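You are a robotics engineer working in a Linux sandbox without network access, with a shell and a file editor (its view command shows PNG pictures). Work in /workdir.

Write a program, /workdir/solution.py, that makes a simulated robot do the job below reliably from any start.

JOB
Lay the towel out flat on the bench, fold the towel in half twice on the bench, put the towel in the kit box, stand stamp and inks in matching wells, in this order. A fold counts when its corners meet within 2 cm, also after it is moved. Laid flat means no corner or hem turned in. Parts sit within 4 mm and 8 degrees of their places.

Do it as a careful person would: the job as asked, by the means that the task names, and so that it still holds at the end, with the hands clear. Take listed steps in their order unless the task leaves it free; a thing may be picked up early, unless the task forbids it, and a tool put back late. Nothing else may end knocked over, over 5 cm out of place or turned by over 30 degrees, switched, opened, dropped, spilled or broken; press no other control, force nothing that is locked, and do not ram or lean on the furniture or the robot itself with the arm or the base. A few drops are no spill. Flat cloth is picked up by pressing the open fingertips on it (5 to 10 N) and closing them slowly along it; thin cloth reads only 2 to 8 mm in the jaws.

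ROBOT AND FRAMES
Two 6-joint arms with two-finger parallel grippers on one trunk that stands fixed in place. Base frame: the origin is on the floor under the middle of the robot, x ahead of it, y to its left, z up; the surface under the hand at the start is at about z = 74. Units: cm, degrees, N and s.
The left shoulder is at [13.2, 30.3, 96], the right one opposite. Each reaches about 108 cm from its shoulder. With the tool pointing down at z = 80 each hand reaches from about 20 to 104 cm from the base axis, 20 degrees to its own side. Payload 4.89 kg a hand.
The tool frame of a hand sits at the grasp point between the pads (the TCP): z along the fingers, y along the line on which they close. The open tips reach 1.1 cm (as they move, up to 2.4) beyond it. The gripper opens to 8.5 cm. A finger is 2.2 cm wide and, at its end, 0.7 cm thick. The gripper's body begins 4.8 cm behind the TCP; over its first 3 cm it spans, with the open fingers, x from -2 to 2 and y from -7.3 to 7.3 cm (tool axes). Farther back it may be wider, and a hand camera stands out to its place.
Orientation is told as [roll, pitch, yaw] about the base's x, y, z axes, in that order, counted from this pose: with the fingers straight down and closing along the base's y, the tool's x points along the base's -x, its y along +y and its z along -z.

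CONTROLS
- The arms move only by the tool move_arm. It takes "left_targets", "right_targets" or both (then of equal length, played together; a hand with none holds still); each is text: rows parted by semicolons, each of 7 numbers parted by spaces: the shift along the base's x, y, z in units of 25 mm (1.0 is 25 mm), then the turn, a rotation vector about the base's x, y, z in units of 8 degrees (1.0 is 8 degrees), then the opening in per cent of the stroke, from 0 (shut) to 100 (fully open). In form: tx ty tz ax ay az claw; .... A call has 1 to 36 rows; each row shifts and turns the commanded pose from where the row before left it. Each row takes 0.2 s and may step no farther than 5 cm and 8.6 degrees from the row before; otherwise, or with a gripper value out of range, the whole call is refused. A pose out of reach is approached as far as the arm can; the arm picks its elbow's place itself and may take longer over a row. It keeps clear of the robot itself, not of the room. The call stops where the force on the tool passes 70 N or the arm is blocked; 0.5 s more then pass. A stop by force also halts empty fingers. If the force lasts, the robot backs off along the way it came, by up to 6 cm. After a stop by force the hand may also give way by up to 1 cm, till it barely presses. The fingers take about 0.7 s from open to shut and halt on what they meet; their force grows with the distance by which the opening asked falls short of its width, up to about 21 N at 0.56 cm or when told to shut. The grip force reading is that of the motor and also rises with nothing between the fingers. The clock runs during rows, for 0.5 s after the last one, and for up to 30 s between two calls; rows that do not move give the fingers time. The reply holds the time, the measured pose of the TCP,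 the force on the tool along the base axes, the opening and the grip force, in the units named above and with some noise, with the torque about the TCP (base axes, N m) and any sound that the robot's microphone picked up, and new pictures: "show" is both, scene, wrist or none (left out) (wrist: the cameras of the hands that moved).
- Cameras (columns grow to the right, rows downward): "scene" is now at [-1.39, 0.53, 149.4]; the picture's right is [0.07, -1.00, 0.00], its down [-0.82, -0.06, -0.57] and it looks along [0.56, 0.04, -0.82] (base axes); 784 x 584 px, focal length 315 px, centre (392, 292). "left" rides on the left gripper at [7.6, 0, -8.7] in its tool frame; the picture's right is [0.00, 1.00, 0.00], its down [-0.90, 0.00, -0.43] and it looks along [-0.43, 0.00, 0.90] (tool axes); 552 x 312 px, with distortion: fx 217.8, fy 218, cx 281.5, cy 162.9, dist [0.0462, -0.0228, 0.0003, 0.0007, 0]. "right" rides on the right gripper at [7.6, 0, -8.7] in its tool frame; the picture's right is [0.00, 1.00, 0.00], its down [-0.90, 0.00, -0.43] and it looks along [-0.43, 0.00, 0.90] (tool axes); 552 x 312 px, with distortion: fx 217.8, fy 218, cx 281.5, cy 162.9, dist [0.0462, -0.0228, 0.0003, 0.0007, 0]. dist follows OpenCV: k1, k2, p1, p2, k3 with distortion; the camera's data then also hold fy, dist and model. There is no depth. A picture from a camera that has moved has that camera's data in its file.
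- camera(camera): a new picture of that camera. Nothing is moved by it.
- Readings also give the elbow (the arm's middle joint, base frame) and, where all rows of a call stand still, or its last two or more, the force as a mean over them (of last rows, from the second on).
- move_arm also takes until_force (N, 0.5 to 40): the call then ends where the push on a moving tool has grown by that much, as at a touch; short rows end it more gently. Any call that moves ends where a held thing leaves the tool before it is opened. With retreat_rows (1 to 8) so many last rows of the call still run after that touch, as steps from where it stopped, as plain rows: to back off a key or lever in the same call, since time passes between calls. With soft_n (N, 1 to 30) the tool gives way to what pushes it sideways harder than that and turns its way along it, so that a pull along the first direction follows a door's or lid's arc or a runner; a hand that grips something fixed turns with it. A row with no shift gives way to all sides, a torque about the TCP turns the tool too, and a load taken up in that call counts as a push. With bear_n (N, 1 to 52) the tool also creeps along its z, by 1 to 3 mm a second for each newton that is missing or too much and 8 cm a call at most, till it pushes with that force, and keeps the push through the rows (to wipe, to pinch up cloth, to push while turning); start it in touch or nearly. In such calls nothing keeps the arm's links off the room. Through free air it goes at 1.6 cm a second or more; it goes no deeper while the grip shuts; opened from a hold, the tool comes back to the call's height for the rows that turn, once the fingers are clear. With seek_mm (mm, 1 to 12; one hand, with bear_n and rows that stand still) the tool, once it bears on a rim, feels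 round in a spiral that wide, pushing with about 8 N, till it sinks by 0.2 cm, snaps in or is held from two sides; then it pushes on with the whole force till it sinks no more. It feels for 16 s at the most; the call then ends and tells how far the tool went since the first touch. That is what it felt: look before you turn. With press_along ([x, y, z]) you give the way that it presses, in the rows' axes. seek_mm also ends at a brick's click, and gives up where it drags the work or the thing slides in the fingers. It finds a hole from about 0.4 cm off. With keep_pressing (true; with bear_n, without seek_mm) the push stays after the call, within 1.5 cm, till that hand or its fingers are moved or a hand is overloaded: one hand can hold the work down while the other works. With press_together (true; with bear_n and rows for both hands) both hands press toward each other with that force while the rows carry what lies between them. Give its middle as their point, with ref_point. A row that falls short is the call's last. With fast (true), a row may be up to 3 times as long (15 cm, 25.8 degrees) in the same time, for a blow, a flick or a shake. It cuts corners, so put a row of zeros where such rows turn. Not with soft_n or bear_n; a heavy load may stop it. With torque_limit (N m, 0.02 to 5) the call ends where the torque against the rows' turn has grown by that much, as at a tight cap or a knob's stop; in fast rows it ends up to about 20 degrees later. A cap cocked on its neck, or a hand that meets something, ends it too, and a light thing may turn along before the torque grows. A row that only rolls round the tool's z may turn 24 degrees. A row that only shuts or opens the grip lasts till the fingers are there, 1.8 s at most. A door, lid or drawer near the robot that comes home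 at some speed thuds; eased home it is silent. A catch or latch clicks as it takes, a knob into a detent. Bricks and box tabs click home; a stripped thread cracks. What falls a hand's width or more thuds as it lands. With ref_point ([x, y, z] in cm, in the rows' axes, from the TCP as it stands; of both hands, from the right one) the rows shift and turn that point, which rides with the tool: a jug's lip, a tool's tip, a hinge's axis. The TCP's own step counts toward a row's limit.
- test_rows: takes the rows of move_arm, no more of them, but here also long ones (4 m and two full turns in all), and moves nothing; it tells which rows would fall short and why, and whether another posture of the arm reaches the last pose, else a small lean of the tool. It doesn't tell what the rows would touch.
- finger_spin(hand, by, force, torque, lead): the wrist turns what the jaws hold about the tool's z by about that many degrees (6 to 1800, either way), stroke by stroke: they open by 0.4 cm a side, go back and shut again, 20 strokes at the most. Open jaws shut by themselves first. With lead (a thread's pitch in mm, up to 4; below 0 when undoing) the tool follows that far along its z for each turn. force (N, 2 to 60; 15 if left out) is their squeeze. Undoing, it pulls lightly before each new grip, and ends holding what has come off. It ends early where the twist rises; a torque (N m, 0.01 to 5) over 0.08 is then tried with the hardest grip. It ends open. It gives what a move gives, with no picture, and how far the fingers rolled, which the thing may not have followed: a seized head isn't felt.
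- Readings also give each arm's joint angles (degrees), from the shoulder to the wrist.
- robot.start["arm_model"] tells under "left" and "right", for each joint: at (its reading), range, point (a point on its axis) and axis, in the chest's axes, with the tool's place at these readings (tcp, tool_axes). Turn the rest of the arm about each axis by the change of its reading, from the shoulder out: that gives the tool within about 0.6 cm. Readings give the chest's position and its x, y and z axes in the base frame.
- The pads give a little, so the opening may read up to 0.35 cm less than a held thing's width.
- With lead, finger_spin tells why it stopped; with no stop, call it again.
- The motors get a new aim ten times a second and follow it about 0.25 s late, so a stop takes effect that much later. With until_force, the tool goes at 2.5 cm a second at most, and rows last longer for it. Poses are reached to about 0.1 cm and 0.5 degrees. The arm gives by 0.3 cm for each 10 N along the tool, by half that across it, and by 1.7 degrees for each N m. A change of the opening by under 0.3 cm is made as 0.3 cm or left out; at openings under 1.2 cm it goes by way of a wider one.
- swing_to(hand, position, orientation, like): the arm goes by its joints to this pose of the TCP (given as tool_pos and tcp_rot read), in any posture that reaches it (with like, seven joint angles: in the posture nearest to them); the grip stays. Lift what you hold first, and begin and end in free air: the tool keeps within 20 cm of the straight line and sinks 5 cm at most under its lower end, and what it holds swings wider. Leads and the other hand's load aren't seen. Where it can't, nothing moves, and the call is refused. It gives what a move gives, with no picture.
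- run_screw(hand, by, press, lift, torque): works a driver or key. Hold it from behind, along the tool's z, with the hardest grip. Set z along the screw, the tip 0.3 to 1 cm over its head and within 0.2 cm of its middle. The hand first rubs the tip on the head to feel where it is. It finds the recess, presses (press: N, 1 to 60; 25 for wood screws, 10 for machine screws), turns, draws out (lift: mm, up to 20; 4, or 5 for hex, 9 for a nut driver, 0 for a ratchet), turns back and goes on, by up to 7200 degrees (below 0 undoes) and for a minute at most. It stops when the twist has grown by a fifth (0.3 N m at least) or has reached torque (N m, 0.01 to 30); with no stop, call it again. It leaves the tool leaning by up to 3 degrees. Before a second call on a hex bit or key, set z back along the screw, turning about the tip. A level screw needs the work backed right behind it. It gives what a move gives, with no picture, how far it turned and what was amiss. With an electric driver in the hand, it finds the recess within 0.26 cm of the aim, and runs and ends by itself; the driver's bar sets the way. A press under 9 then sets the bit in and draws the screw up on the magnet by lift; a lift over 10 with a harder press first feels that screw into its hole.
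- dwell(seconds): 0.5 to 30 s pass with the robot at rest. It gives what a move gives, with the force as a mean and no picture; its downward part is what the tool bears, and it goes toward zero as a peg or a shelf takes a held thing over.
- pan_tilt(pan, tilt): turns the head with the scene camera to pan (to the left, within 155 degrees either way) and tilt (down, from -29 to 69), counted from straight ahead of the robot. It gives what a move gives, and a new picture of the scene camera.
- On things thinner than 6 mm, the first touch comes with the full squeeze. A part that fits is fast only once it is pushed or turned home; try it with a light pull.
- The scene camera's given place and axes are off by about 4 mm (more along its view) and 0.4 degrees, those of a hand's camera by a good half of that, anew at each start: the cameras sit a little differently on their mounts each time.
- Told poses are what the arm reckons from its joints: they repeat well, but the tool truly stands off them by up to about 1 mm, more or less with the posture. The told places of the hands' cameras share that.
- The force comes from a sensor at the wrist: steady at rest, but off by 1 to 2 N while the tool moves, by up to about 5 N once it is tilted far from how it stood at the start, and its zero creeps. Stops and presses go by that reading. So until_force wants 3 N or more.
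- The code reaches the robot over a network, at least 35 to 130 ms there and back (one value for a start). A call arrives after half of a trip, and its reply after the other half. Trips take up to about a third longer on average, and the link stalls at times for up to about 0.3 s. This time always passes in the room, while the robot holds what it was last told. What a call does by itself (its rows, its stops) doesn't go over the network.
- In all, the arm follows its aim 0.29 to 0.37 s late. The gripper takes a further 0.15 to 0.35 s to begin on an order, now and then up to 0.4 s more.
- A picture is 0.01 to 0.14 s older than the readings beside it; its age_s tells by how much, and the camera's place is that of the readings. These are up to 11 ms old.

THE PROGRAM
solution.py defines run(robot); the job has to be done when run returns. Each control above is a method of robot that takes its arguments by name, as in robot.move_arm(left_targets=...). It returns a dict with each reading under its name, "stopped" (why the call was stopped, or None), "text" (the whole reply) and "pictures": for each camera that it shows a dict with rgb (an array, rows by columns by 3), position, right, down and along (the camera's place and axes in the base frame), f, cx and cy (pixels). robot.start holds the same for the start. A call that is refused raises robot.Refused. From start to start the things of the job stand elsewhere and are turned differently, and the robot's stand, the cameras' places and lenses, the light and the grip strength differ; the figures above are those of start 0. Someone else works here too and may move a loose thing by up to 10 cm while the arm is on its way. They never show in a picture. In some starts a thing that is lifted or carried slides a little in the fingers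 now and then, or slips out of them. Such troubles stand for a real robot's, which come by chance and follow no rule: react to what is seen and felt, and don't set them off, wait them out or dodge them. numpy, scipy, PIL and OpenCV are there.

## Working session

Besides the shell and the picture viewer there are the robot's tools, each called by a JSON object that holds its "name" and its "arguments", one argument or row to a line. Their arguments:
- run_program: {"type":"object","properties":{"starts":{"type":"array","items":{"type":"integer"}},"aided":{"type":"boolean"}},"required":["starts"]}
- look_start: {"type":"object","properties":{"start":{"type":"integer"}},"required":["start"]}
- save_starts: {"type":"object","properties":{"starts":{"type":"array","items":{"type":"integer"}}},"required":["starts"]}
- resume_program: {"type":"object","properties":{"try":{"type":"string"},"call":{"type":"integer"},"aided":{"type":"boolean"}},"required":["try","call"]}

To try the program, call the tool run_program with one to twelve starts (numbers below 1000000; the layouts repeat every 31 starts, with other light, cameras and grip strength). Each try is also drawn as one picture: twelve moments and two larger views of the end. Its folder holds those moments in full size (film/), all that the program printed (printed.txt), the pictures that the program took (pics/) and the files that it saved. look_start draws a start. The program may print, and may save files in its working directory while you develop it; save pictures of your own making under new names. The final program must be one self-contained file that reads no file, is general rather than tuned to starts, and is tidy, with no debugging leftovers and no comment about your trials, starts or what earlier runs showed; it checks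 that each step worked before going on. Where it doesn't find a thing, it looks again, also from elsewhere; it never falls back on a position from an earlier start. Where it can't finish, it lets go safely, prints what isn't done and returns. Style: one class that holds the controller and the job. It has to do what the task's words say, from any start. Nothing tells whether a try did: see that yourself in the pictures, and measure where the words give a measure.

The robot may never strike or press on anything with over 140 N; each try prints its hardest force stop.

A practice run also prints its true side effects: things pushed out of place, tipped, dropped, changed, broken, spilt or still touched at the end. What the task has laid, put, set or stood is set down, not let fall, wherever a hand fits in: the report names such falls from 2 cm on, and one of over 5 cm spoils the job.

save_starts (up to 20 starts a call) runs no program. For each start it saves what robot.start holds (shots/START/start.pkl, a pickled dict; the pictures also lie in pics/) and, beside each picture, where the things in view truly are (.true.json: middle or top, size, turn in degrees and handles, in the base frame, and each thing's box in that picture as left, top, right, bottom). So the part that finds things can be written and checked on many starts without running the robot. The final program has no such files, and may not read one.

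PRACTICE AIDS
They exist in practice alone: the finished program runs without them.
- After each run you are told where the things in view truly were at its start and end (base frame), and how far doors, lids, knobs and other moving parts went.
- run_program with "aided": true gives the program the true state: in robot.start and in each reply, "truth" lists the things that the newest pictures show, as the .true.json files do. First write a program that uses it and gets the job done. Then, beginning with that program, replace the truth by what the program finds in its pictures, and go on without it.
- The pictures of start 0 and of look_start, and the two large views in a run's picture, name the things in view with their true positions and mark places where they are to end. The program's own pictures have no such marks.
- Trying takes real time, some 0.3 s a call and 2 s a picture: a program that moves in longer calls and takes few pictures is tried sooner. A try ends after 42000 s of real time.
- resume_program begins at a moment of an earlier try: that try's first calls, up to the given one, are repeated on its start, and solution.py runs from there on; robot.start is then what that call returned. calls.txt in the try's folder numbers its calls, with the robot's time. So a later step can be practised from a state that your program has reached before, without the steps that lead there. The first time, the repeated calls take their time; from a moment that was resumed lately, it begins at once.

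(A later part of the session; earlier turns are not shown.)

```bash
cd /workdir && cat src/40_towel_see.py && cat dev/loc.py && cat dev/gaps.py
```

```text
    # ------------------------------------------------------------------ seeing the towel

    def cloth_layers(self, picture):
        """The picture repainted in three layers: what is not wood, what surely is, and the stripes."""
        rgb = cv2.GaussianBlur(picture.rgb, (0, 0), 0.9)
        warmth = self.warmth(rgb)
        calm = cv2.GaussianBlur(warmth, (0, 0), 1.0)
        wood = ndimage.binary_erosion(calm > WOOD_WARMTH - 0.11)
        seeds = np.int32(wood + 2 * ndimage.binary_erosion(calm < WOOD_WARMTH - 0.28))
        relief = np.dstack([100 + 350 * warmth, 120 * np.log(rgb[..., 2] + 30) - 430, 0 * warmth])
        labels = cv2.watershed(np.uint8(np.clip(relief, 0, 255)), seeds)[1:-1, 1:-1]
        cloth = np.pad((labels == 2) + 0.5 * (labels < 0), 1, mode="edge")
        layers = np.float32(np.dstack([cloth, wood, np.log(picture.rgb[..., 0] + 10)]))
        return self.changed(picture, rgb=layers)

    def silhouette(self, pictures, near, half, cell):
        """The towel's outline from above, and where it runs out of sight; None if it isn't seen."""
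        grid = self.grid_around(near, half, cell, BENCH_Z + 0.25)
        inside = self.on_bench(grid.points)
        cloth, weights, weave = 0.0, 0.0, 0.0
        for picture in pictures:
            layers, valid = self.sample(self.cloth_layers(picture), grid.points)
            top = np.uint8(inside > 3.5)
            wood = cv2.findNonZero(np.uint8(valid & (layers[..., 1] > 0.5) & (inside > -4)))
            if wood is not None:
                cv2.fillConvexPoly(top, cv2.convexHull(wood), 1)
            ray = grid.points - picture.position
            weight = valid * ray[..., 2] ** 4 / (ray ** 2).sum(axis=2) ** 4
            cloth += weight * layers[..., 0] * top
            weights += weight
            weave += weight * self.weave_of(layers, cell)
        mask = ndimage.binary_fill_holes(self.largest(self.tidied(cloth > 0.5 * weights, 1, 1)))
        area = mask.sum() * cell ** 2
        if area < 0.7 * half:
            return None
        contour = max(cv2.findContours(np.uint8(mask), cv2.RETR_EXTERNAL, cv2.CHAIN_APPROX_NONE)[0],
                      key=len)[:, 0, ::-1]
        outline = self.evened(grid.origin + cell * contour)
        unseen = np.pad(weights[1:-1, 1:-1] == 0, 1, constant_values=True)
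        unseen = np.float32(ndimage.binary_dilation(unseen, iterations=4))
        return SimpleNamespace(outline=outline, cut=self.read(grid, unseen, outline) > 0, area=area,
                               centre=grid.points[mask][:, :2].mean(axis=0), grid=grid,
                               pictures=pictures,
                               weave=ndimage.gaussian_filter(weave, 1.5 / cell))

    def weave_of(self, layers, cell):
        """Which way the stripes run, as complex numbers whose phase is four times their angle."""
        slope = np.dstack(np.gradient(cv2.GaussianBlur(layers[..., 2], (0, 0), 0.2 / cell))) @ [1, 1j]
        within = cv2.erode(np.uint8(layers[..., 0] > 0.5), self.disc(round(0.9 / cell)))
        return within * abs(slope) * np.exp(4j * np.angle(slope))

    def runs_with_weave(self, shape, start, end):
        """Near 1 if the stripes beside a line follow it all the way, as by an uncovered hem."""
        line, aside = np.linspace(start, end, 24)[3:-3], self.leftward(self.unit(end - start))
        weave = self.read(shape.grid, shape.weave, [line + 2.5 * aside, line - 2.5 * aside])
        agreement = weave * np.exp(-4j * np.radians(self.heading(end - start)))
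        return float((agreement.real / (abs(weave) + 0.03 * abs(weave).max() + 1e-30)).mean(axis=1).max())

    @staticmethod
    def evened(contour):
        """A closed contour, smoothed, running anticlockwise in even steps."""
        if cv2.contourArea(np.float32(contour), oriented=True) < 0:
            contour = contour[::-1]
        contour = ndimage.gaussian_filter1d(contour, 1.0, axis=0, mode="wrap")
        contour = np.vstack([contour, contour[0]])
        way = np.concatenate([[0], np.cumsum(np.linalg.norm(np.diff(contour, axis=0), axis=1))])
        steps = np.arange(0, way[-1], OUTLINE_STEP)
        return np.column_stack([np.interp(steps, way, column) for column in contour.T])

    def tips_of(self, shape):
        """The points of an outline, each with its outward way and how like a corner it is."""
        def arms(length):
            count = round(length / OUTLINE_STEP)
            return (self.unit(np.roll(shape.outline, sign * count, axis=0) - shape.outline)
                    for sign in (1, -1))

        def angles(length):
            back, on = arms(length)
            return np.degrees(np.arctan2(*back.T[::-1]) - np.arctan2(*on.T[::-1])) % 360

        angle = (angles(1.4) + angles(3.0)) / 2
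        out = self.unit(np.subtract(*arms(3.0)) @ [[0, 1], [-1, 0]])
        span = round(5 / OUTLINE_STEP)
        peaks = ((angle == ndimage.minimum_filter1d(angle, span, mode="wrap")) & (angle < 160)
                 & ~ndimage.maximum_filter1d(shape.cut, span, mode="wrap"))
        return [SimpleNamespace(point=shape.outline[i], out=out[i], angle=angle[i], hem=None,
                                blunt=np.clip((0.6 * angle[i] + 0.4 * wide - 100) / 25, 0, 3))
                for i, wide in zip(np.flatnonzero(peaks), angles(8.0)[peaks])]

    def look_at(self, target, distance, yaws=(-90, 0, 90)):
        """A picture of a place on the bench, by the left hand unless that is far from it."""
        spans = {hand: self.gap(target, self.arms[hand].base) for hand in HANDS}
        hand = "left" if 30 < spans["left"] < max(85, spans["right"] + 8) else "right"
        self.travel({hand: self.viewpoint(hand, target, distance, yaws)}, opening=STROKE)
        return self.picture(hand)

    def find_towel(self, distance=52):
        """The whole outline of the towel, from as many pictures as that takes."""
        near = self.towel_near
        for _ in range(2):
            pictures, target = [], near + [0.0, (distance - 36) / 2]
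            for _ in range(4):
                pictures.append(self.look_at(target, distance))
                shape = self.silhouette(pictures, near, 55, 0.15)
                if shape is None or shape.cut.sum() < 4:
                    break
                hidden = shape.outline[shape.cut]
                worst = max(hidden, key=lambda p: min(self.gap(p, one.position) for one in pictures))
                target = 0.7 * worst + 0.3 * shape.centre
            if shape is not None:
                self.towel_near = shape.centre
                return shape
            near = self.map_room().towel
        raise RuntimeError("the towel was not found")

    def overhead(self, hand, point, yaw):
        """The pose whose camera stands straight above a point, or as nearly as the arm allows."""
        outward = self.unit(point - self.arms[hand].base[:2])
        for strain in range(50):
            pose = self.at(point, 0.0, yaw, 3 * min(strain, 12) * outward)
            pose[:3] = np.append(point - max(strain - 12, 0) * outward, BENCH_Z + 25)
            pose[:3] -= self.turn_of(pose).apply(CAMERA_MOUNT)
            if self.posture(hand, pose).spare > 1.2:
                break
        return pose

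    def scan(self, shape):
        """An outline seen anew from above its corners, where raised cloth can't hide a gap."""
        pictures, hands_at = [], self.pose("left")[:2] + self.pose("right")[:2]
        for pair in sorted(self.corners_of(shape).values(),
                           key=lambda pair: self.gap(pair["left"].point + pair["right"].point, hands_at)):
            self.travel({hand: self.overhead(hand, corner.point + corner.aside, self.site.angle - 90 * SIDE[hand])
                         for hand, corner in pair.items()}, opening=STROKE)
            pictures += map(self.picture, HANDS)
        return self.completed(pictures, shape.centre)

    def completed(self, pictures, near):
        """The outline in these close pictures, helped out by further ones where they miss a part."""
        shape = self.silhouette(pictures, near, 40, 0.1)
        if shape and not shape.cut.any():
            return shape
        shape = self.find_towel()
        return self.silhouette(pictures + shape.pictures, shape.centre, 40, 0.1) or shape

    def box_round(self, shape):
        """The rectangle along an outline's sides, anticlockwise from far left, and its flaws."""
        outline = shape.outline
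        rough = self.evened_corners(cv2.boxPoints(cv2.minAreaRect(np.float32(outline))))
        sides = []
        for start, end in zip(rough, np.roll(rough, -1, axis=0)):
            along = self.unit(end - start)
            way, depth = ((outline - start) @ np.column_stack([along, self.leftward(along)])).T
            own = (way > 3) & (way < self.gap(start, end) - 3) & (depth < min(depth.max() / 2, 6))
            points = np.float32(outline[own] if own.sum() > 9 else [start, end])
            sides.append(cv2.fitLine(points, cv2.DIST_HUBER, 0.2, 0.01, 0.01).reshape(2, 2))
        corners = np.array([self.crossing(sides[i - 1], sides[i]) for i in range(4)])
        far_left = (corners - shape.centre) @ (self.site.ahead + self.site.left)
        corners = np.roll(corners, -far_left.argmax(), axis=0)
        strays = [cv2.pointPolygonTest(np.float32(corners), tuple(point), True) for point in outline]
        return SimpleNamespace(
            corners=corners, sides=np.linalg.norm(np.roll(corners, -1, axis=0) - corners, axis=1),
            missing=np.array([np.linalg.norm(outline - corner, axis=1).min() for corner in corners]),
            stray=np.abs(strays).max())

    @staticmethod
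    def evened_corners(corners):
        return corners if cv2.contourArea(corners, oriented=True) > 0 else corners[::-1]

    @staticmethod
    def crossing(first, second):
        """Where two lines, each a direction and a point, meet."""
        way = np.linalg.lstsq(np.column_stack([first[0], -second[0]]), second[1] - first[1],
                              rcond=None)[0]
        return np.array(first[1] + way[0] * first[0], float)

    def corners_of(self, shape):
        """The corners of the rectangle round an outline, as tips by side and by hand."""
        box, corners = self.box_round(shape), {NEAR: {}, FAR: {}}
        for rank, (side, hand) in enumerate(((FAR, "left"), (NEAR, "left"),
                                             (NEAR, "right"), (FAR, "right"))):
            before, point, after = box.corners[(rank + np.arange(-1, 2)) % 4]
            aside, ahead = self.unit(point - np.roll([before, after], rank, axis=0))
            corners[side][hand] = SimpleNamespace(point=point, aside=aside, ahead=ahead,
                                                  out=self.unit(aside + ahead), hem=None,
                                                  size=box.missing[rank])
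        return corners

    def misfit(self, shape, deep, wide):
        """How far an outline is from a rectangle of this size on the site: in sides, in corners."""
        box = self.box_round(shape)
        return abs(box.sides - [deep, wide, deep, wide]).max(), max(box.stray, box.missing.max())

import sys; sys.path.insert(0,'dev')
from off import *
j=job(6); R=sum((pickle.load(open('tmp/s%d.pkl'%i,'rb')) for i in(1,2)),[]); T=[]
def local(o,c,a,b):
    L=[]
    for w,v in((a,b),(b,a)):
        s,t=((o-c)@np.c_[w,v]).T; p=o[(s>2.6)&(s<8)&(abs(t)<2.2)]
        if len(p)<5: return 9
        L.append(cv2.fitLine(np.float32(p),cv2.DIST_L2,0,.01,.01).reshape(2,2))
    return np.linalg.norm(o-j.crossing(*L),axis=1).min()
for r in R:
    j.site=r['site']; s=SimpleNamespace(**r); b=j.box_round(s)
    for i,c in enumerate(b.corners):
        a,e=j.unit(b.corners[i-3]-c),j.unit(b.corners[i-1]-c); k=r['K'][np.linalg.norm(r['K'][:,:2]-c,axis=1).argmin()]
        inside=cv2.pointPolygonTest(np.float32(s.outline),tuple(k[:2]),True)
        T.append((b.missing[i],local(s.outline,c,a,e),j.gap(k,c),k[2]-74.1,j.gap(k,c)-b.missing[i],int(r['run'][4:]),r['n'],i))
T=np.array(T); f=lambda M:' '.join('%.1f/%.1f'%(t[0],t[1]) for t in M[np.argsort(M[:,0])]).replace('0.','.')
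print('tucked',f(T[(T[:,4]>.55)&(T[:,3]<.35)&(T[:,0]<1.5)&(T[:,2]>1.5)]))
print('clean',f(T[(T[:,4]<=.4)&(T[:,3]<.35)&(T[:,0]>.75)]))
C=T[(T[:,4]<=.4)&(T[:,3]<.35)]; print(len(C),np.percentile(C[:,1],[50,90,97,100]))
print('standing, offset<1.2',f(T[(T[:,3]>=.35)&(T[:,2]<1.2)&(T[:,0]>.75)]))
print('standing, offset>1.2',f(T[(T[:,3]>=.35)&(T[:,2]>=1.2)&(T[:,0]<1.5)]))

BAD=99; Dev.phase=''; Dev.inner=None
F_=lambda v:' '.join('%4.1f'%x for x in v)
def C_(j): return np.array(j.truth['towel']['own_corners'])
def K_(j,tag):
    if 'towel' not in j.truth: return
    k=C_(j); p=j.plan; c=p.crease
    if j.phase=='f1':
        w=j.toward(p.berth.heading); A=np.array([[*w,0],[*j.leftward(w),0],[0,0,1]]); D=(k[::-1]-k)[j.inner]; s=str(r1(D@A.T)).replace(' ',''); D=D[None]
    else:
        k=k[j.order]; D=k[:,None]-k[None]; m=(j.pose('left')+j.pose('right'))/2
        if tag=='hang': u=j.unit((j.pose('left')-m)[:2]); q=np.c_[m[2]-k[:,2],abs((k[:,:2]-m[:2])@u)+8.6]
        else:
            o,w=(c.middle,j.toward(c.heading)) if tag in('pin','start') else (p.berth.end,j.toward(p.berth.heading)); q=abs((k[:,:2]-o)@np.c_[w,j.leftward(w)])+[0,8.6]
        d=q-q.mean(0); d=q-q[1:3].mean(0); s='len %s out %s at %s'%(F_(d[:,0]),F_(d[:,1]),F_(q[1:3].mean(0)))+(' z '+F_(k[:,2]-74.1) if tag!='hang' else '')
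    log('>> K',j.phase+'.'+tag,j.n,s,'| %.1f/%.1f'%(np.linalg.norm(D[...,:2],axis=2).max(),np.linalg.norm(D,axis=2).max()),'| top',round(j.truth['towel']['top_z']-74,1),'w',*[j.width(h) for h in HANDS])
    if tag=='see' and np.linalg.norm(D[...,:2],axis=2).max()>BAD: j.bad=True
def around(name,pre=None,post=None):
    f=getattr(Dev,name)
    def wrapper(self,*a,**k):
        if pre: pre(self,*a)
        r=f(self,*a,**k)
        if post: post(self,r,*a)
        return r
    setattr(Dev,name,wrapper)
I_=lambda v:str(np.round(v).astype(int).tolist()).replace(' ','')
def _pick(j,p,grasp):
    c=p.crease; j.phase={1:'f1',2:'f2',4:'bx'}[c.layers]; j.plan=p; j.leg=0; H=p.holds
    log('>> PLAN '+{OVER_BRINK:'brink',OVER_WALL:'wall',WITH_SWING:'swing'}.get(p.berth.profile,'down')+' %s>%s c%.1f sense %d/%d span %.1f drop %.1f'%(r1([*c.middle,c.heading]),I_([*p.berth.end,p.berth.heading]),p.cost,p.sense,c.sense,c.span,c.drop),*[I_([H[0][h].turn,H[0][h].lean,H[-1][h].lean,H[-1][h].tilt]) for h in HANDS])
    if 'towel' in j.truth:
        j.picture('scene'); under=(C_(j)[:,:2]-c.middle)@j.toward(c.heading)*p.sense>0
        if c.layers==1: j.inner=under
        if c.layers==2: j.order=[int(np.argmax((j.inner==i)&(under==b))) for i,b in((0,1),(1,1),(1,0),(0,0))]; K_(j,'start')
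around('pick_up',_pick,lambda j,*a:j.phase!='f1' and K_(j,'pin'))
def _post(j,*a):
    if j.phase in('f2','bx') and j.leg==0: K_(j,'hang')
    j.leg=1
around('carry',None,_post)
def _seen(j,s,*a):
    j.bad=False; K_(j,'see'); b=j.box_round(s); j.keep('shape%03d'%j.n,dict(tag=j.phase,outline=s.outline,cut=s.cut,truth=j.truth.get('towel'),end=j.plan.berth.end,heading=j.plan.berth.heading))
    if b: log('>> V',j.phase,j.n,'sides',F_(b.sides),'miss',F_(b.missing),'stray %.1f'%b.stray,'area %.0f'%s.area,'cut',s.cut.sum(),*(['depth %.1f'%j.depth_in_bay(s.outline).min()] if j.phase=='bx' else []))
    if j.bad: raise RuntimeError('truly bad')
around('checked',_seen)
def folds(j,shape):
    j.call('pan_tilt',pan=j.heading(j.site.centre+j.box.centre),tilt=48.)
    j.box_towel(j.fold_across(j.fold_lengthwise(shape))); log('>> BOXED',j.n,round(j.state['time']))
```

```bash
cd /workdir && sed -n 276,342p src/50_towel_hold.py && cat src/10_arm.py && cat dev/ed.py
```

```text
    def take(self, grips, bites=BITES):
        """Look closely and pinch, again where a hand gets no firm hold.  Gives the grips made."""
        held = {}
        for bite in bites:
            self.misses += [grip.tip.point for hand, grip in grips.items() if hand not in held]
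            tips = self.close_up({hand: grip for hand, grip in grips.items() if hand not in held})
            grips = self.plan_grips(tips, bite, held) or self.plan_grips(
                {hand: self.changed(tip, point=tip.point - tip.out) for hand, tip in tips.items()}, bite, held)
            if grips is None:
                self.misses += 3 * [tip.point for tip in tips.values()]
                break
            self.pinch({hand: grips[hand] for hand in tips})
            held = {hand: grip for hand, grip in grips.items() if self.width(hand) > FIRM}
            if len(held) == len(grips):
                self.misses = []
                return grips
            self.release({hand: grip.out for hand, grip in grips.items() if hand not in held})
        raise RuntimeError("a corner could not be pinched")

    def trail(self):
        """Let the towel hang from the left hand, then lay it in a line toward the right one."""
        def merit(line):
            spans = {hand: np.linalg.norm(line - arm.base[:2], axis=1)
                     for hand, arm in self.arms.items()}
            room = np.minimum(self.clearance(line), self.on_bench(line) + 1) - TRAIL_WIDTHS
            return 0.25 * self.gap(line[0], line[-1]) + min(
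                2, room.min(), 90 - spans["left"][0], 95 - spans["left"][-1], 95 - spans["right"][-1])

        heads = [self.on_site(ahead, left) for ahead in (-9, -4, 1, 6) for left in (-29, -25, -21)]
        ways = [length * self.toward(self.site.angle + turn)
                for turn in (90, 80, 100, 70, 110, 60, 50) for length in (57, 52, 46)]
        tail, *_, head = max((np.linspace(head + way, head, len(TRAIL_WIDTHS))
                              for way in ways for head in heads), key=merit)
        start = self.pose("left")
        yaw = start[3] + np.clip(self.wrap(self.heading(head - tail) + 90 - start[3], 180), -60, 60)
        yaw = np.clip(yaw, -130, 110)
        high = BENCH_Z + TOWEL_DIAGONAL + 8
        rise = [self.shifted(start, z=high), self.at(tail, high, yaw), self.at(tail, high - 8, yaw)]
        self.make_way("left", rise + [self.at(head, BENCH_Z + 1.5, yaw)])
        self.carry({"left": rise}, step=4.0, ease=6)
        self.carry({"left": [self.at(head, BENCH_Z + 1.5, yaw)]}, step=3.0, ease=5)
        self.release({"left": self.unit(head - tail)})
        self.towel_near, self.laid = self.site.centre, [head]

    def plan_pair(self, tips, way):
        """Grips on the two ends of what may be a hem, to lay it near or far; or None."""
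        left = self.unit(tips["left"].point - tips["right"].point)
        ahead = -self.leftward(left)
        side = FAR if (tips["left"].out + tips["right"].out) @ ahead > 0 else NEAR
        hem = SimpleNamespace(left=left, out=side * ahead, side=side, way=way,
                              turn=self.wrap(self.heading(self.site.left) - self.heading(left)))
        return self.plan_grips({hand: self.changed(tip, hem=hem) for hand, tip in tips.items()})

    def doubt(self, shape, first, second):
        """How unlikely two tips are to be the ends of a long hem or, less useful, of a diagonal."""
        span, share = self.gap(first.point, second.point), shape.area / TOWEL_AREA
        beside = (shape.outline - first.point) @ self.leftward(self.unit(second.point - first.point))
        as_hem = (max(TOWEL_LONG - 4 - span, 3 * (span - TOWEL_LONG - 0.5), 0) / 4
                  + max(min(beside.max(), -beside.min()) - 3, 0) / (16 if share > 0.5 else 6)
                  + 1.6 * (0.7 - self.runs_with_weave(shape, first.point, second.point))
                  + 2 * (share < 0.33))
        as_diagonal = 1.7 + 2 * (share > 0.5) + max(TOWEL_DIAGONAL - 7 - span, 0) / 4
        return min(as_hem, as_diagonal) + sum(0.8 * tip.blunt + 0.2 * self.misses_at(tip)
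                                              for tip in (first, second))

    def likely_pairs(self, shape):
        """Pairs of tips to spread the towel by, the most promising first; rather not those just laid."""
    # ------------------------------------------------------------------ arm model

    def measure_arm(self, model):
        """Link lengths and offsets of one arm, from the robot's own description."""
        points = np.array(model["point"]) + self.state["chest position"]
        normal = np.array(model["axis"][1])
        base, shoulder, _, elbow, wrist, _, flange = points

        def in_plane(vector):
            return np.linalg.norm(vector - normal * (vector @ normal))

        tcp = np.array(model["tcp"]) + self.state["chest position"]
        knuckle = (flange - wrist) @ model["axis"][5]
        return SimpleNamespace(
            base=base, upper=in_plane(elbow - shoulder), fore=in_plane(wrist - elbow),
            offset=(points[5] - base) @ normal, knuckle=abs(knuckle),
            hand=abs((tcp - wrist) @ model["axis"][6]) + TIP)

    @staticmethod
    def turn_of(pose):
        lean = Rotation.from_rotvec([pose[5], -pose[4], 0.0], degrees=True)
        return lean * Rotation.from_euler("z", pose[3], degrees=True)

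    def fingers_of(self, pose):
        angle = np.radians(np.hypot(pose[4], pose[5]))
        return np.append(np.sin(angle) * self.unit(pose[4:6]), -np.cos(angle))

    def pose_of(self, tip, turn):
        fingers = turn.apply([0.0, 0.0, -1.0])
        lean = np.degrees(np.arccos(np.clip(-fingers[2], -1, 1))) * self.unit(fingers[:2])
        pose = self.at(tip, tip[2], 0.0, lean)
        pose[3] = (self.turn_of(pose).inv() * turn).as_rotvec(degrees=True)[2]
        return pose

    def pose(self, hand):
        """The hand's present pose, with its yaw counted the way that the wrist can turn."""
        turn = Rotation.from_euler("xyz", self.state[hand + "_tcp_rot"], degrees=True)
        tip = self.state[hand + "_tool_pos"] + turn.apply([0.0, 0.0, -TIP])
        return self.unwound(hand, self.pose_of(tip, turn))

    def unwound(self, hand, pose):
        joints = self.posture(hand, pose)
        about = joints.bearing + joints.twist
        return self.at(pose, pose[2], about + self.wrap(pose[3] - about), pose[4:6])

    def posture(self, hand, pose):
        """Where the arm's joints are for a pose, and how much reach it has to spare."""
        arm = self.arms[hand]
        fingers = self.fingers_of(pose)
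        knuckle = pose[:3] - arm.hand * fingers
        out = (knuckle - arm.base)[:2]
        skew = np.arcsin(np.clip(arm.offset / np.linalg.norm(out), -1, 1))
        bearing = self.heading(out) - np.degrees(skew)
        ahead = np.append(self.toward(bearing), 0.0)
        normal = np.append(self.toward(bearing + 90), 0.0)
        forward = self.unit(np.cross(fingers, normal))
        corner = knuckle - arm.knuckle * forward
        wrist = corner - arm.offset * normal
        span = np.linalg.norm(wrist - arm.base)
        cosine = (arm.upper ** 2 + span ** 2 - arm.fore ** 2) / (2 * arm.upper * span)
        rise = np.arctan2(wrist[2] - arm.base[2], (wrist - arm.base) @ ahead)
        rise += np.arccos(np.clip(cosine, -1, 1))
        elbow = arm.base + arm.upper * (np.cos(rise) * ahead + [0.0, 0.0, np.sin(rise)])
        return SimpleNamespace(bearing=bearing, spare=arm.upper + arm.fore - span, elbow=elbow,
                               wrist=wrist, corner=corner, knuckle=knuckle,
                               inboard=arm.offset * normal,
                               cramped=span < 25 or (wrist - arm.base) @ ahead < 15,
                               twist=-self.heading(self.turn_of(pose).inv().apply(forward)))

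    def reachable(self, hand, pose):
        return self.posture(hand, pose).spare >= 0.7

    def comfortable(self, hand, pose, spare=1.2):
        """Whether the arm takes a pose with room to spare, in its joints and from the wall."""
        joints = self.posture(hand, pose)
        return (joints.spare >= spare and abs(joints.twist) < WRIST_RANGE and not joints.cramped
                and not self.overhang(hand, pose))

    def overhang(self, hand, pose):
        """By how much a hand is too near the bench's far edge, where a wall may stand."""
        if self.bench is None or pose[:2] @ self.bench.back < self.bench.depth - 35:
            return 0.0
        joints = self.posture(hand, pose)
        bulges = pose[:3] + self.turn_of(pose).apply([CAMERA_MOUNT, (0, 3, 8), (0, -3, 8)])
        bulges = np.vstack([bulges, joints.knuckle, joints.corner])
        return max((bulges[:, :2] @ self.bench.back).max() + 6.0 - self.bench.depth, 0.0)

    def allowed(self, hand, pose):
        """The nearest pose that is within reach and clear of the wall."""
        pose = self.leaned(hand, pose)
        excess = self.overhang(hand, pose)
        return self.shifted(pose, -excess * self.bench.back) if excess else pose

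    def leaned(self, hand, pose, way=None):
        """The pose, leaning just as far as the arm needs (outward unless told), else drawn in."""
        if self.reachable(hand, pose):
            return pose
        outward = self.unit(pose[:2] - self.arms[hand].base[:2])
        way = outward if way is None else way
        along, most = pose[4:6] @ way, np.clip(MAX_LEAN + pose[2] - BENCH_Z - 2, MAX_LEAN, 76)
        room = max(np.sqrt(max(along ** 2 + most ** 2 - pose[4:6] @ pose[4:6], 0)) - along, 0)

        def eased(amount):
            inward, lean = -max(amount - room, 0) * outward, min(amount, room) * way
            return pose + [*inward, 0, 0, *lean]

        low, high = 0.0, room + 30
        for _ in range(9):
            middle = (low + high) / 2
            low, high = (low, middle) if self.reachable(hand, eased(middle)) else (middle, high)
        return eased(high)

    def body(self, hand, pose, opening):
        """Spheres (x, y, z, radius) that cover the arm and its hand."""
        joints, base = self.posture(hand, pose), self.arms[hand].base
        turn = self.turn_of(pose)
        camera_side, closing, back = turn.apply([[-1, 0, 0], [0, 1, 0], [0, 0, 1]])
        tip, inboard = pose[:3], joints.inboard
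        limbs = [(base + inboard, joints.elbow + inboard, 7.5),
                 (joints.elbow + inboard, joints.elbow, 7.5),
                 (joints.elbow, joints.wrist, 5.0),
                 (joints.wrist - 0.1 * inboard, joints.corner, 5.0),
                 (1.2 * joints.corner - 0.2 * joints.knuckle, joints.knuckle, 4.7),
                 (joints.knuckle + 2 * back, tip + 11 * back, 4.7),
                 (tip + 11.5 * back - 2.5 * camera_side, tip + 12 * back + 8 * camera_side, 3.0)]
        for sign in (-1, 1):
            root = tip + 8 * back + sign * (2.5 + 0.3 * opening) * closing
            limbs.append((tip + back + sign * opening / 2 * closing, root, 2.2))
        spheres = []
        for start, end, radius in limbs:
            count = int(np.linalg.norm(end - start) / (0.6 * radius)) + 2
            spheres += [[*centre, radius] for centre in np.linspace(start, end, count)]
        return np.array(spheres)

    def headroom(self, pose, opening):
        """How far a hand, apart from its fingertips, stays above the bench and what is on it."""
        half = opening / 2
        stations = [(1.1, half + 1.3, 3.0), (2.0, half + 3.0, 5.0), (2.0, 6.4 + 0.22 * half, 8.5),
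                    (4.3, 2.5, 11.0)]
        outline = ndimage.zoom(stations, (2.5, 1), order=1)
        points = [(a * x, b * y, z) for x, y, z in outline for a in (-1, 1) for b in (-1, 1)]
        points += [(x, y, z) for x, z in ((-5.5, 10.0), (-9.8, 11.0)) for y in (-2.4, 2.4)]
        points = pose[:3] + self.turn_of(pose).apply(points)
        return float((points[:, 2] - self.ground(points, 1.0)).min())

    def ground(self, points, radius):
        """The height of what lies under these points, or this near to them."""
        return np.select([self.depth_in_bay(points) > radius, self.depth_in_box(points) > -radius,
                          self.clearance(points) < radius, self.on_bench(points) > -radius],
                         [TRAY_Z, TRAY_Z + BOX_DEPTH, TRAY_Z + STAMP_HEIGHT, BENCH_Z])

    def manageable(self, hand, pose, before=None):
        """Whether the arm takes a pose clear of everything, without unwinding its wrist on the way."""
        joints = self.posture(hand, pose)
        if joints.spare < 0.9 or before is not None and abs(joints.twist - self.posture(hand, before).twist) > 180:
            return False
        bulges = np.array([joints.knuckle, joints.corner, joints.wrist])
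        return (joints.knuckle[0] > TRUNK_FRONT and self.comfortable(hand, pose, 0.9)
                and self.gap(joints.knuckle, self.arms[hand].base) > NEAREST_HOLD
                and (pose[2] > BENCH_Z + 15 or self.headroom(pose, 2.0) > 0.7
                     and (bulges[:, 2] - self.ground(bulges, 8.0)).min() > 9))

    def room_between(self, poses, opening=4.0):
        """The clear distance between the two arms at these poses."""
        return self.apart(*(self.body(hand, poses[hand], opening) for hand in HANDS))

    @staticmethod
    def apart(first, second):
        distance = np.linalg.norm(first[:, None, :3] - second[None, :, :3], axis=2)
        return float((distance - first[:, None, 3] - second[None, :, 3]).min())

    def cheapest(self, options, opening):
        """Of each hand's options (a pose and a cost), the best that keep the arms apart, or None."""
        bodies = {}
        for choice in sorted(product(*options.values()), key=lambda both: sum(o.cost for o in both)):
            for hand, option in zip(options, choice):
                if id(option) not in bodies:
                    bodies[id(option)] = self.body(hand, option.pose, opening)
            if len(choice) == 1 or self.apart(*(bodies[id(option)] for option in choice)) > ARM_GAP:
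                return dict(zip(options, choice))
        return None

    # ------------------------------------------------------------------ motion

    def call(self, control, **arguments):
        try:
            reply = getattr(self.robot, control)(**arguments)
        except self.robot.Refused as refusal:
            raise RuntimeError(str(refusal)) from refusal
        self.state.update(reply)
        return reply

    def send(self, rows, **options):
        targets = {hand + "_targets": "; ".join(" ".join(f"{value:.4f}" for value in row)
                                                for row in own) for hand, own in rows.items()}
        return self.call("move_arm", **targets, **options)

    def rows_along(self, hand, poses):
        turns = Rotation.concatenate([self.turn_of(pose) for pose in poses])
        tcp = poses[:, :3] - TIP * turns.apply([0.0, 0.0, -1.0])
        steps = (turns[1:] * turns[:-1].inv()).as_rotvec(degrees=True)
        claw = np.full(len(steps), np.clip(100 * self.opening[hand] / STROKE, 0, 100))
        return np.column_stack([np.diff(tcp, axis=0) / 2.5, steps / 8, claw])

    def timed(self, paths, step, ease):
        """Turn waypoints into one pose a row, in step for both hands and smoothed over `ease`."""
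        routes = {}
        for hand, waypoints in paths.items():
            stops = [self.pose(hand)]
            stops += [self.unwound(hand, self.allowed(hand, pose)) for pose in waypoints]
            legs = [np.linspace(a, b, 13)[1:] for a, b in zip(stops, stops[1:])]
            routes[hand] = np.array(stops[:1] + [self.allowed(hand, p) for p in np.vstack(legs)])
        effort = 1e-6
        for hand, route in routes.items():
            rows = self.rows_along(hand, route)
            effort = np.maximum(effort, np.linalg.norm(rows[:, :3], axis=1) * 2.5 / step)
            effort = np.maximum(effort, np.linalg.norm(rows[:, 3:6], axis=1))
        clock = np.concatenate([[0.0], np.cumsum(effort)])
        ticks = np.linspace(0.0, clock[-1], int(np.ceil(clock[-1])) + 1)
        ticks = np.pad(ticks, ease - 1, mode="edge")
        window = np.ones(ease) / ease
        return {hand: np.column_stack([np.convolve(np.interp(ticks, clock, column), window, "valid")
                                       for column in route.T]) for hand, route in routes.items()}

    def move(self, paths, step=4.5, ease=2, opening=None, **options):
        """Lead each hand through its waypoints.  True if nothing stopped it and it got there."""
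        if opening is not None:
            self.opening.update({hand: opening for hand in paths})
        routes = self.timed(paths, step, ease)
        for first in range(0, len(next(iter(routes.values()))) - 1, 35):
            rows = {}
            for hand, route in routes.items():
                part = route[first + 1:first + 36]
                part = part + np.outer(np.linspace(1, 0, len(part) + 1)[1:],
                                       self.pose(hand) - route[first])
                rows[hand] = self.rows_along(hand, np.vstack([self.pose(hand), part, part[-1]]))
            try:
                if self.send(rows, **options)["stopped"]:
                    return False
            except RuntimeError:
                return False
        return all(np.linalg.norm(self.pose(hand)[:3] - route[-1, :3]) < 1.5
                   for hand, route in routes.items())

    def play(self, paths, counts, **options):
        """Lead each hand through its waypoints in one call, with so many rows to each."""
        clock, rows = np.cumsum([0, *counts]), {}
        for hand, path in paths.items():
            columns = [np.interp(range(clock[-1] + 1), clock, column)
                       for column in np.vstack([self.pose(hand), path]).T]
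            rows[hand] = self.rows_along(hand, np.column_stack(columns))
        return self.send(rows, **options)

    def go(self, paths, **options):
        """A move that has to arrive."""
        if not self.move(paths, **options):
            raise RuntimeError(self.state["stopped"] or "a hand did not get to its place")

    def set_jaws(self, hands, opening):
        self.opening.update({hand: opening for hand in hands})
        self.send({hand: [[0, 0, 0, 0, 0, 0, 100 * opening / STROKE]] for hand in hands})

    def width(self, hand):
        return self.state[hand + "_grip_width"]

    def risen(self, hand, z):
        """The hand's pose, upright and at least this high."""
        pose = self.pose(hand)
        return self.at(pose, max(pose[2], z), pose[3])

    def travel(self, goals, over=BENCH_Z + 12, **options):
        """Take empty hands to their goals, high enough to pass over all that is on the bench."""
        def paths():
            return {hand: [self.risen(hand, over), self.shifted(goal, z=max(goal[2], over)), goal]
                    for hand, goal in goals.items()}

        if len(goals) == 1:
            self.make_way(*paths().popitem())
        if not self.move(paths(), **options):
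            if self.state["stopped"]:
                raise RuntimeError(self.state["stopped"])
            self.park(*(hand for hand in HANDS if hand not in self.holding()))
            self.go(paths(), **options)

    def make_way(self, hand, waypoints):
        """Park the idle arm, as far out as need be, if it stands in the way of the working one."""
        idle, stops = OTHER[hand], [self.pose(hand), *waypoints]
        poses = np.vstack([np.linspace(a, b, 5) for a, b in zip(stops, stops[1:])])
        swept = np.vstack([self.body(hand, self.leaned(hand, pose), STROKE) for pose in poses])

        def room(pose):
            return min(self.apart(swept, self.body(idle, pose, STROKE)), 6)

        if room(self.pose(idle)) < 6 and idle not in self.holding():
            spots = [self.shifted(self.parked(idle), [-out / 3, SIDE[idle] * out]) for out in (0, 10, 20)]
            self.go({idle: [self.risen(idle, BENCH_Z + 14), max(spots, key=room)]})

    def parked(self, hand):
        aside = 14.0 if hand == "left" else 4.0
        return self.at(self.arms[hand].base[:2] + [42.0, aside], BENCH_Z + 26, 0.0)

    def park(self, *hands):
        self.go({hand: [self.risen(hand, BENCH_Z + 14), self.parked(hand)] for hand in hands})

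def sub(f,a,b):
    f='/workdir/src/'+f if '/' not in f else f
    s=open(f).read(); assert s.count(a)==1,(f,a,s.count(a)); open(f,'w').write(s.replace(a,b))
def method(f,name,new):
    import re
    f='/workdir/src/'+f; s=open(f).read()
    m=re.search(r'(    @staticmethod\n)?    def '+name+r'\(.*?\n(?=\n    (def |@|# ---)|\n*\Z)',s,re.S); assert m,name
    rest=s[m.end():]
    open(f,'w').write(s[:m.start()]+(new.strip('\n')+'\n'+rest if new else rest[1:]))
```

```bash
cd /workdir && cat > tmp/e1.py <<'EOF'
import sys; sys.path.insert(0,'dev')
from ed import *
H,S,T,M,F='00_head.py','40_towel_see.py','50_towel_hold.py','55_smooth.py','60_fold.py'
sub(H,'''TAUTNESS = 0.014                # by this share a carried crease is stretched
''','''TAUTNESS = {1: 0.014, 2: 0.010, 4: -0.006}  # by this share a carried crease is stretched
''')
sub(F,'share = TAUTNESS + self','share = TAUTNESS[plan.crease.layers] + self')
sub(H,'''# How far the outline of the folded towel may be from its rectangle: in its sides, at its corners.
ROUGH_TOLERANCE, STRIP_TOLERANCE, PAD_TOLERANCE = (5.0, 2.6), (1.35, 1.2), (1.65, 1.25)
''','''# How far the outline of the folded towel may be from its rectangle: in width, length and corners.
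ROUGH_TOLERANCE = (3.0, 5.0, 2.6)
STRIP_TOLERANCE = (1.2, 2.2, 2.2)
PAD_TOLERANCE = (1.55, 1.65, 1.25)
''')
method(F,'checked','''
    def fits(self, shape, long, tolerance):
        """Whether an outline is a clean rectangle, half as wide as the towel and this long."""
        return (self.misfit(shape, PAD_SHORT, long) <= tolerance).all()

    def checked(self, shape, long, tolerance):
        """The outline of the folded towel, which has to fit; roughly, if time is running out."""
        leeway = np.interp(TOWEL_TIME - self.state["time"], (300, 400, 900), (1.5, 0.3, 0.0))
        if not self.fits(shape, long, np.add(tolerance, leeway)):
            raise RuntimeError("its corners don't meet")
        return shape

    def neatened(self, heading, hem):
        """The outline of the twice folded towel, its top layer pushed back if it lay askew."""
        shape = self.checked(self.find_towel(36), PAD_LONG, ROUGH_TOLERANCE)
        if self.fits(shape, PAD_LONG, PAD_TOLERANCE):
            return shape
        box, way, out = self.box_round(shape), self.toward(heading), hem * self.toward(heading + 90)
        loose = (box.corners @ (out - way)).argmax()
        push = 0.9 * box.missing[loose] + 0.2
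        start = box.corners[loose] + (3.0 + push) * way - 3.5 * out
        for hand in sorted(HANDS, key=lambda hand: self.gap(start, self.arms[hand].base)):
            if self.shove({hand: [start, start - push * (way + out)]}, rows=5):
                break
        return self.checked(self.find_towel(36), PAD_LONG, np.subtract(PAD_TOLERANCE, 0.15))
''')
sub(F,'''        self.fly(plan)
        shape = self.checked(self.find_towel(36), PAD_LONG, PAD_TOLERANCE)
''','''        self.fly(plan)
        shape = self.neatened(plan.berth.heading, plan.sense)
''')
sub(F,'''        self.find_box()
        shape = self.checked(self.find_towel(36), PAD_LONG, PAD_TOLERANCE)
''','''        self.find_box()
        shape = self.neatened(plan.berth.heading, plan.sense * crease.hem)
''')
method(S,'misfit','''
    def misfit(self, shape, short, long):
        """How far an outline is from a rectangle of this size: in width, length and corners."""
        box = self.box_round(shape)
        errors = abs(np.sort(box.sides) - [short, short, long, long])
        return np.array([errors[:2].max(), errors[2:].max(), max(box.stray, *box.missing)])

    def bluntness(self, outline, corner, ways):
        """How far an outline stays from where the two hems next to a corner would meet."""
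        hems = []
        for axes in permutations(ways):
            along, across = ((outline - corner) @ np.column_stack(axes)).T
            near = outline[(along > 2.6) & (along < 8) & (abs(across) < 2.2)]
            if len(near) < 5:
                return np.inf
            hems.append(cv2.fitLine(np.float32(near), cv2.DIST_L2, 0, 0.01, 0.01).reshape(2, 2))
        return np.linalg.norm(outline - self.crossing(*hems), axis=1).min()
''')
method(T,'lies_open','''
    def lies_open(self, shape):
        """Whether the towel lies along the site with no more than its edges turned in."""
        box = self.box_round(shape)
        return (abs(box.sides - 2 * [TOWEL_SHORT, TOWEL_LONG]).max() < 8
                and max(box.stray, *box.missing) < 4.2)
''')
# hem pinch
sub(H,'''HEM_INSET = -0.2                # a pinch on two hems takes only their very edge
''','''HEM_INSETS = 4 * (-0.2, -0.2, 0.3)          # a pinch on two hems takes only their very edge
''')
sub(F,'out, out) - HEM_INSET','out, out) - crease.inset')
sub(F,'sidestep=0.0, hem=1,\n','sidestep=0.0, hem=1,\n                               inset=HEM_INSETS[0],\n')
sub(F,'''        for _ in range(8):
            plan = self.plan_lift(crease)
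''','''        for inset in HEM_INSETS:
            plan = self.plan_lift(self.changed(crease, inset=inset))
''')
method(F,'pick_up','''
    def pick_up(self, plan, grasp):
        """Grasp a crease and raise it a little.  True if the jaws hold just its layers."""
        crease, grips = plan.crease, plan.holds[0]
        stands = {hand: grip.pose for hand, grip in grips.items()}
        bounds = dict.fromkeys(HANDS, (FIRM, STROKE))
        if crease.layers > 1:
            hand = max(grips, key=lambda hand: grips[hand].offset * crease.hem)
            stands[hand], bounds[hand] = self.stand_on_hem(hand, stands[hand], crease), FOURFOLD
        self.travel({hand: self.aside(hand, stand) for hand, stand in stands.items()}, opening=RIDGE_OPENING)
        self.go({hand: [self.shifted(stand, z=BENCH_Z + 7)] for hand, stand in stands.items()})
        grasp(stands, crease)

        def kept():
            return all(least < self.width(hand) < most for hand, (least, most) in bounds.items())

        if kept():
            self.play({hand: 2 * [self.raised(self.pose(hand), 2.0)] for hand in HANDS}, [3, 8])
        return kept()
''')
sub(H,'FOURFOLD = 0.34                 # jaws wider than this hold a ridge of two layers','FOURFOLD = (0.34, 0.85)         # jaws between these widths hold a ridge of two layers')
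method(F,'stand_on_hem','''
    def stand_on_hem(self, hand, pose, crease):
        """The pose for a pinch on the hems, made exact by a close look."""
        out, view = crease.hem * self.toward(crease.heading + 90), self.overhead(hand, pose[:2], pose[3])
        if np.hypot(*view[4:6]) > 6.5:
            view = self.viewpoint(hand, pose[:2], 25, [pose[3]])
        self.travel({hand: view}, over=BENCH_Z + 6, opening=STROKE)
        shape = self.silhouette([self.picture(hand)], pose, 30, 0.1) or self.find_towel()
        inset = crease.inset + np.interp(pose[4:6] @ out, (-21, 0, 21), (0.4, 0, -0.7))
        return self.shifted(pose, (self.rim(shape, pose[:2], out) - inset) * out)
''')
# flatten
sub(T,'''                pairs.append(SimpleNamespace(ends=ends, doubt=doubt + 1.5 * all(map(self.was_laid, ends))))
''','''                if all(map(self.was_laid, ends)):
                    doubt += 1.5 if self.gap(first, second) < TOWEL_LONG + 2 else 4.5
                pairs.append(SimpleNamespace(ends=ends, doubt=doubt))
''')
sub(T,'product(range(-28, 15, 7), range(-6, 10, 3), range(-6, 10, 3))','product(range(-42, 43, 7), range(-6, 16, 3), range(-6, 10, 3))')
sub(T,'''                 for hand, grip in grips.items()}
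        self.travel(poses, over=BENCH_Z + 8, opening=STROKE)
''','''                 for hand, grip in grips.items()}
        if len(poses) == 2 and self.room_between(poses, STROKE) < ARM_GAP:
            return {hand: self.close_up({hand: grip})[hand] for hand, grip in grips.items()}
        self.travel(poses, over=BENCH_Z + 8, opening=STROKE)
''')
sub(T,'''pairs[0].doubt < 3 and not self.best_pair(pairs[:1])
''','''pairs[0].doubt < 3 and (self.misses or not self.best_pair(pairs[:1]))
''')
sub(T,''' or self.misses_at(tip) > 1:
            return False
        self.misses.append(tip.point)
''',''' or self.count_at(tip, self.tugs) > 1:
            return False
        self.tugs.append(tip.point)
''')
method(T,'misses_at','''
    def count_at(self, tip, points):
        return sum(self.gap(tip.point, point) < 3 for point in points)
''')
sub(T,'self.misses_at(grip.tip)','self.count_at(grip.tip, self.misses)')
sub(T,'0.2 * self.misses_at(tip)','0.2 * self.count_at(tip, self.misses)')
sub(T,'''                self.misses = []
''','''                self.misses, self.tugs = [], []
''')
sub(H,'''        self.misses = []
''','''        self.misses = []
        self.tugs = []
''')
sub(T,'point=place, size=1.0,','point=place, depth=1.0,')
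method(M,'smooth_out','''
    def smooth_out(self, shape, tolerance):
        """Sweep out turned edges while that helps.  Gives the outline, and whether it is flat."""
        if not self.well_placed(shape) and self.slide(shape):
            shape = self.find_towel()
        before = np.inf
        while True:
            shape = self.scan(shape)
            if not self.lies_open(shape):
                return shape, False
            flaws = [flaw for flaw in self.flaws_of(shape) if flaw.size > 0.75]
            flat, total = all(flaw.size < tolerance for flaw in flaws), sum(flaw.size for flaw in flaws)
            if not flaws or total > (0.8 if flat else 0.9) * before:
                return shape, flat
            self.iron(flaws)
            before = total
''')
method(M,'flaws_of','''
    def flaws_of(self, shape):
        """Where an open towel's corners and sides should end, which way, and how much they lack."""
        box = self.box_round(shape)
        lacks = np.maximum(2 * [TOWEL_SHORT, TOWEL_LONG] - box.sides - 0.6, 0)
        for i, (corner, depth) in enumerate(zip(box.corners, box.missing)):
            along, back = self.unit(box.corners[[i - 3, i - 1]] - corner)
            out = -self.leftward(along)
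            crease = shape.outline[np.linalg.norm(shape.outline - corner, axis=1) < 1.1 * depth + 0.1]
            size = np.clip(self.bluntness(shape.outline, corner, (along, back)), depth - 0.6, depth + 0.3)
            yield SimpleNamespace(point=corner, depth=depth, size=size,
                                  out=self.unit(corner - crease.mean(axis=0) + 0.3 * (out - along)))
            way, notch = ((shape.outline - corner) @ np.column_stack([along, -out])).T
            lack = np.interp(way, [0, box.sides[i]], [lacks[i - 1], lacks[i - 3]])
            ends = np.linspace(5, box.sides[i] - 5, 3 + i % 2)
            for first, last in zip(ends, ends[1:]):
                own = (way > first) & (way < last) & (notch < 12)
                worst = np.argmax(np.where(own, notch - 0.05 * abs(way - (first + last) / 2), -np.inf))
                depth = notch[worst] + lack[worst]
                yield SimpleNamespace(point=corner + way[worst] * along + (lack[worst] + 0.3) * out,
                                      out=out, depth=depth + 0.3, size=0.7 * depth)
''')
sub(M,'flaw.point - flaw.size * flaw.out, max(3.7 - flaw.size, flaw.size - 1.2)','flaw.point - flaw.depth * flaw.out, max(3.7 - flaw.depth, flaw.depth - 1.2)')
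sub(M,'''            pose = self.unwound(hand, self.at(points[0], BENCH_Z, heading + turn, lean))
''','''            pose = self.unwound(hand, self.at(points[0], floor, heading + turn, lean))
''')
sub(M,'''        for turn in (-90, 90, 0, 180):
''','''        floor = TRAY_Z + PAD_THICKNESS if self.depth_in_bay(points[0]) > 0 else BENCH_Z
        for turn in (-90, 90, 0, 180):
''')
EOF
python3 tmp/e1.py && grep -n "misfit\|HEM_INSET\b\|misses_at\|\.size" src/*.py | cut -c1-170 && cat src/20_see.py src/30_survey.py && cat dev/harness.py
```

```text
src/40_towel_see.py:188:    def misfit(self, shape, short, long):
src/55_smooth.py:13:            flaws = [flaw for flaw in self.flaws_of(shape) if flaw.size > 0.75]
src/55_smooth.py:14:            flat, total = all(flaw.size < tolerance for flaw in flaws), sum(flaw.size for flaw in flaws)
src/60_fold.py:7:        return (self.misfit(shape, PAD_SHORT, long) <= tolerance).all()
    # ------------------------------------------------------------------ cameras

    def picture(self, camera):
        return self.prepared(camera, self.call("camera", camera=camera)["pictures"][camera])

    def prepared(self, camera, raw):
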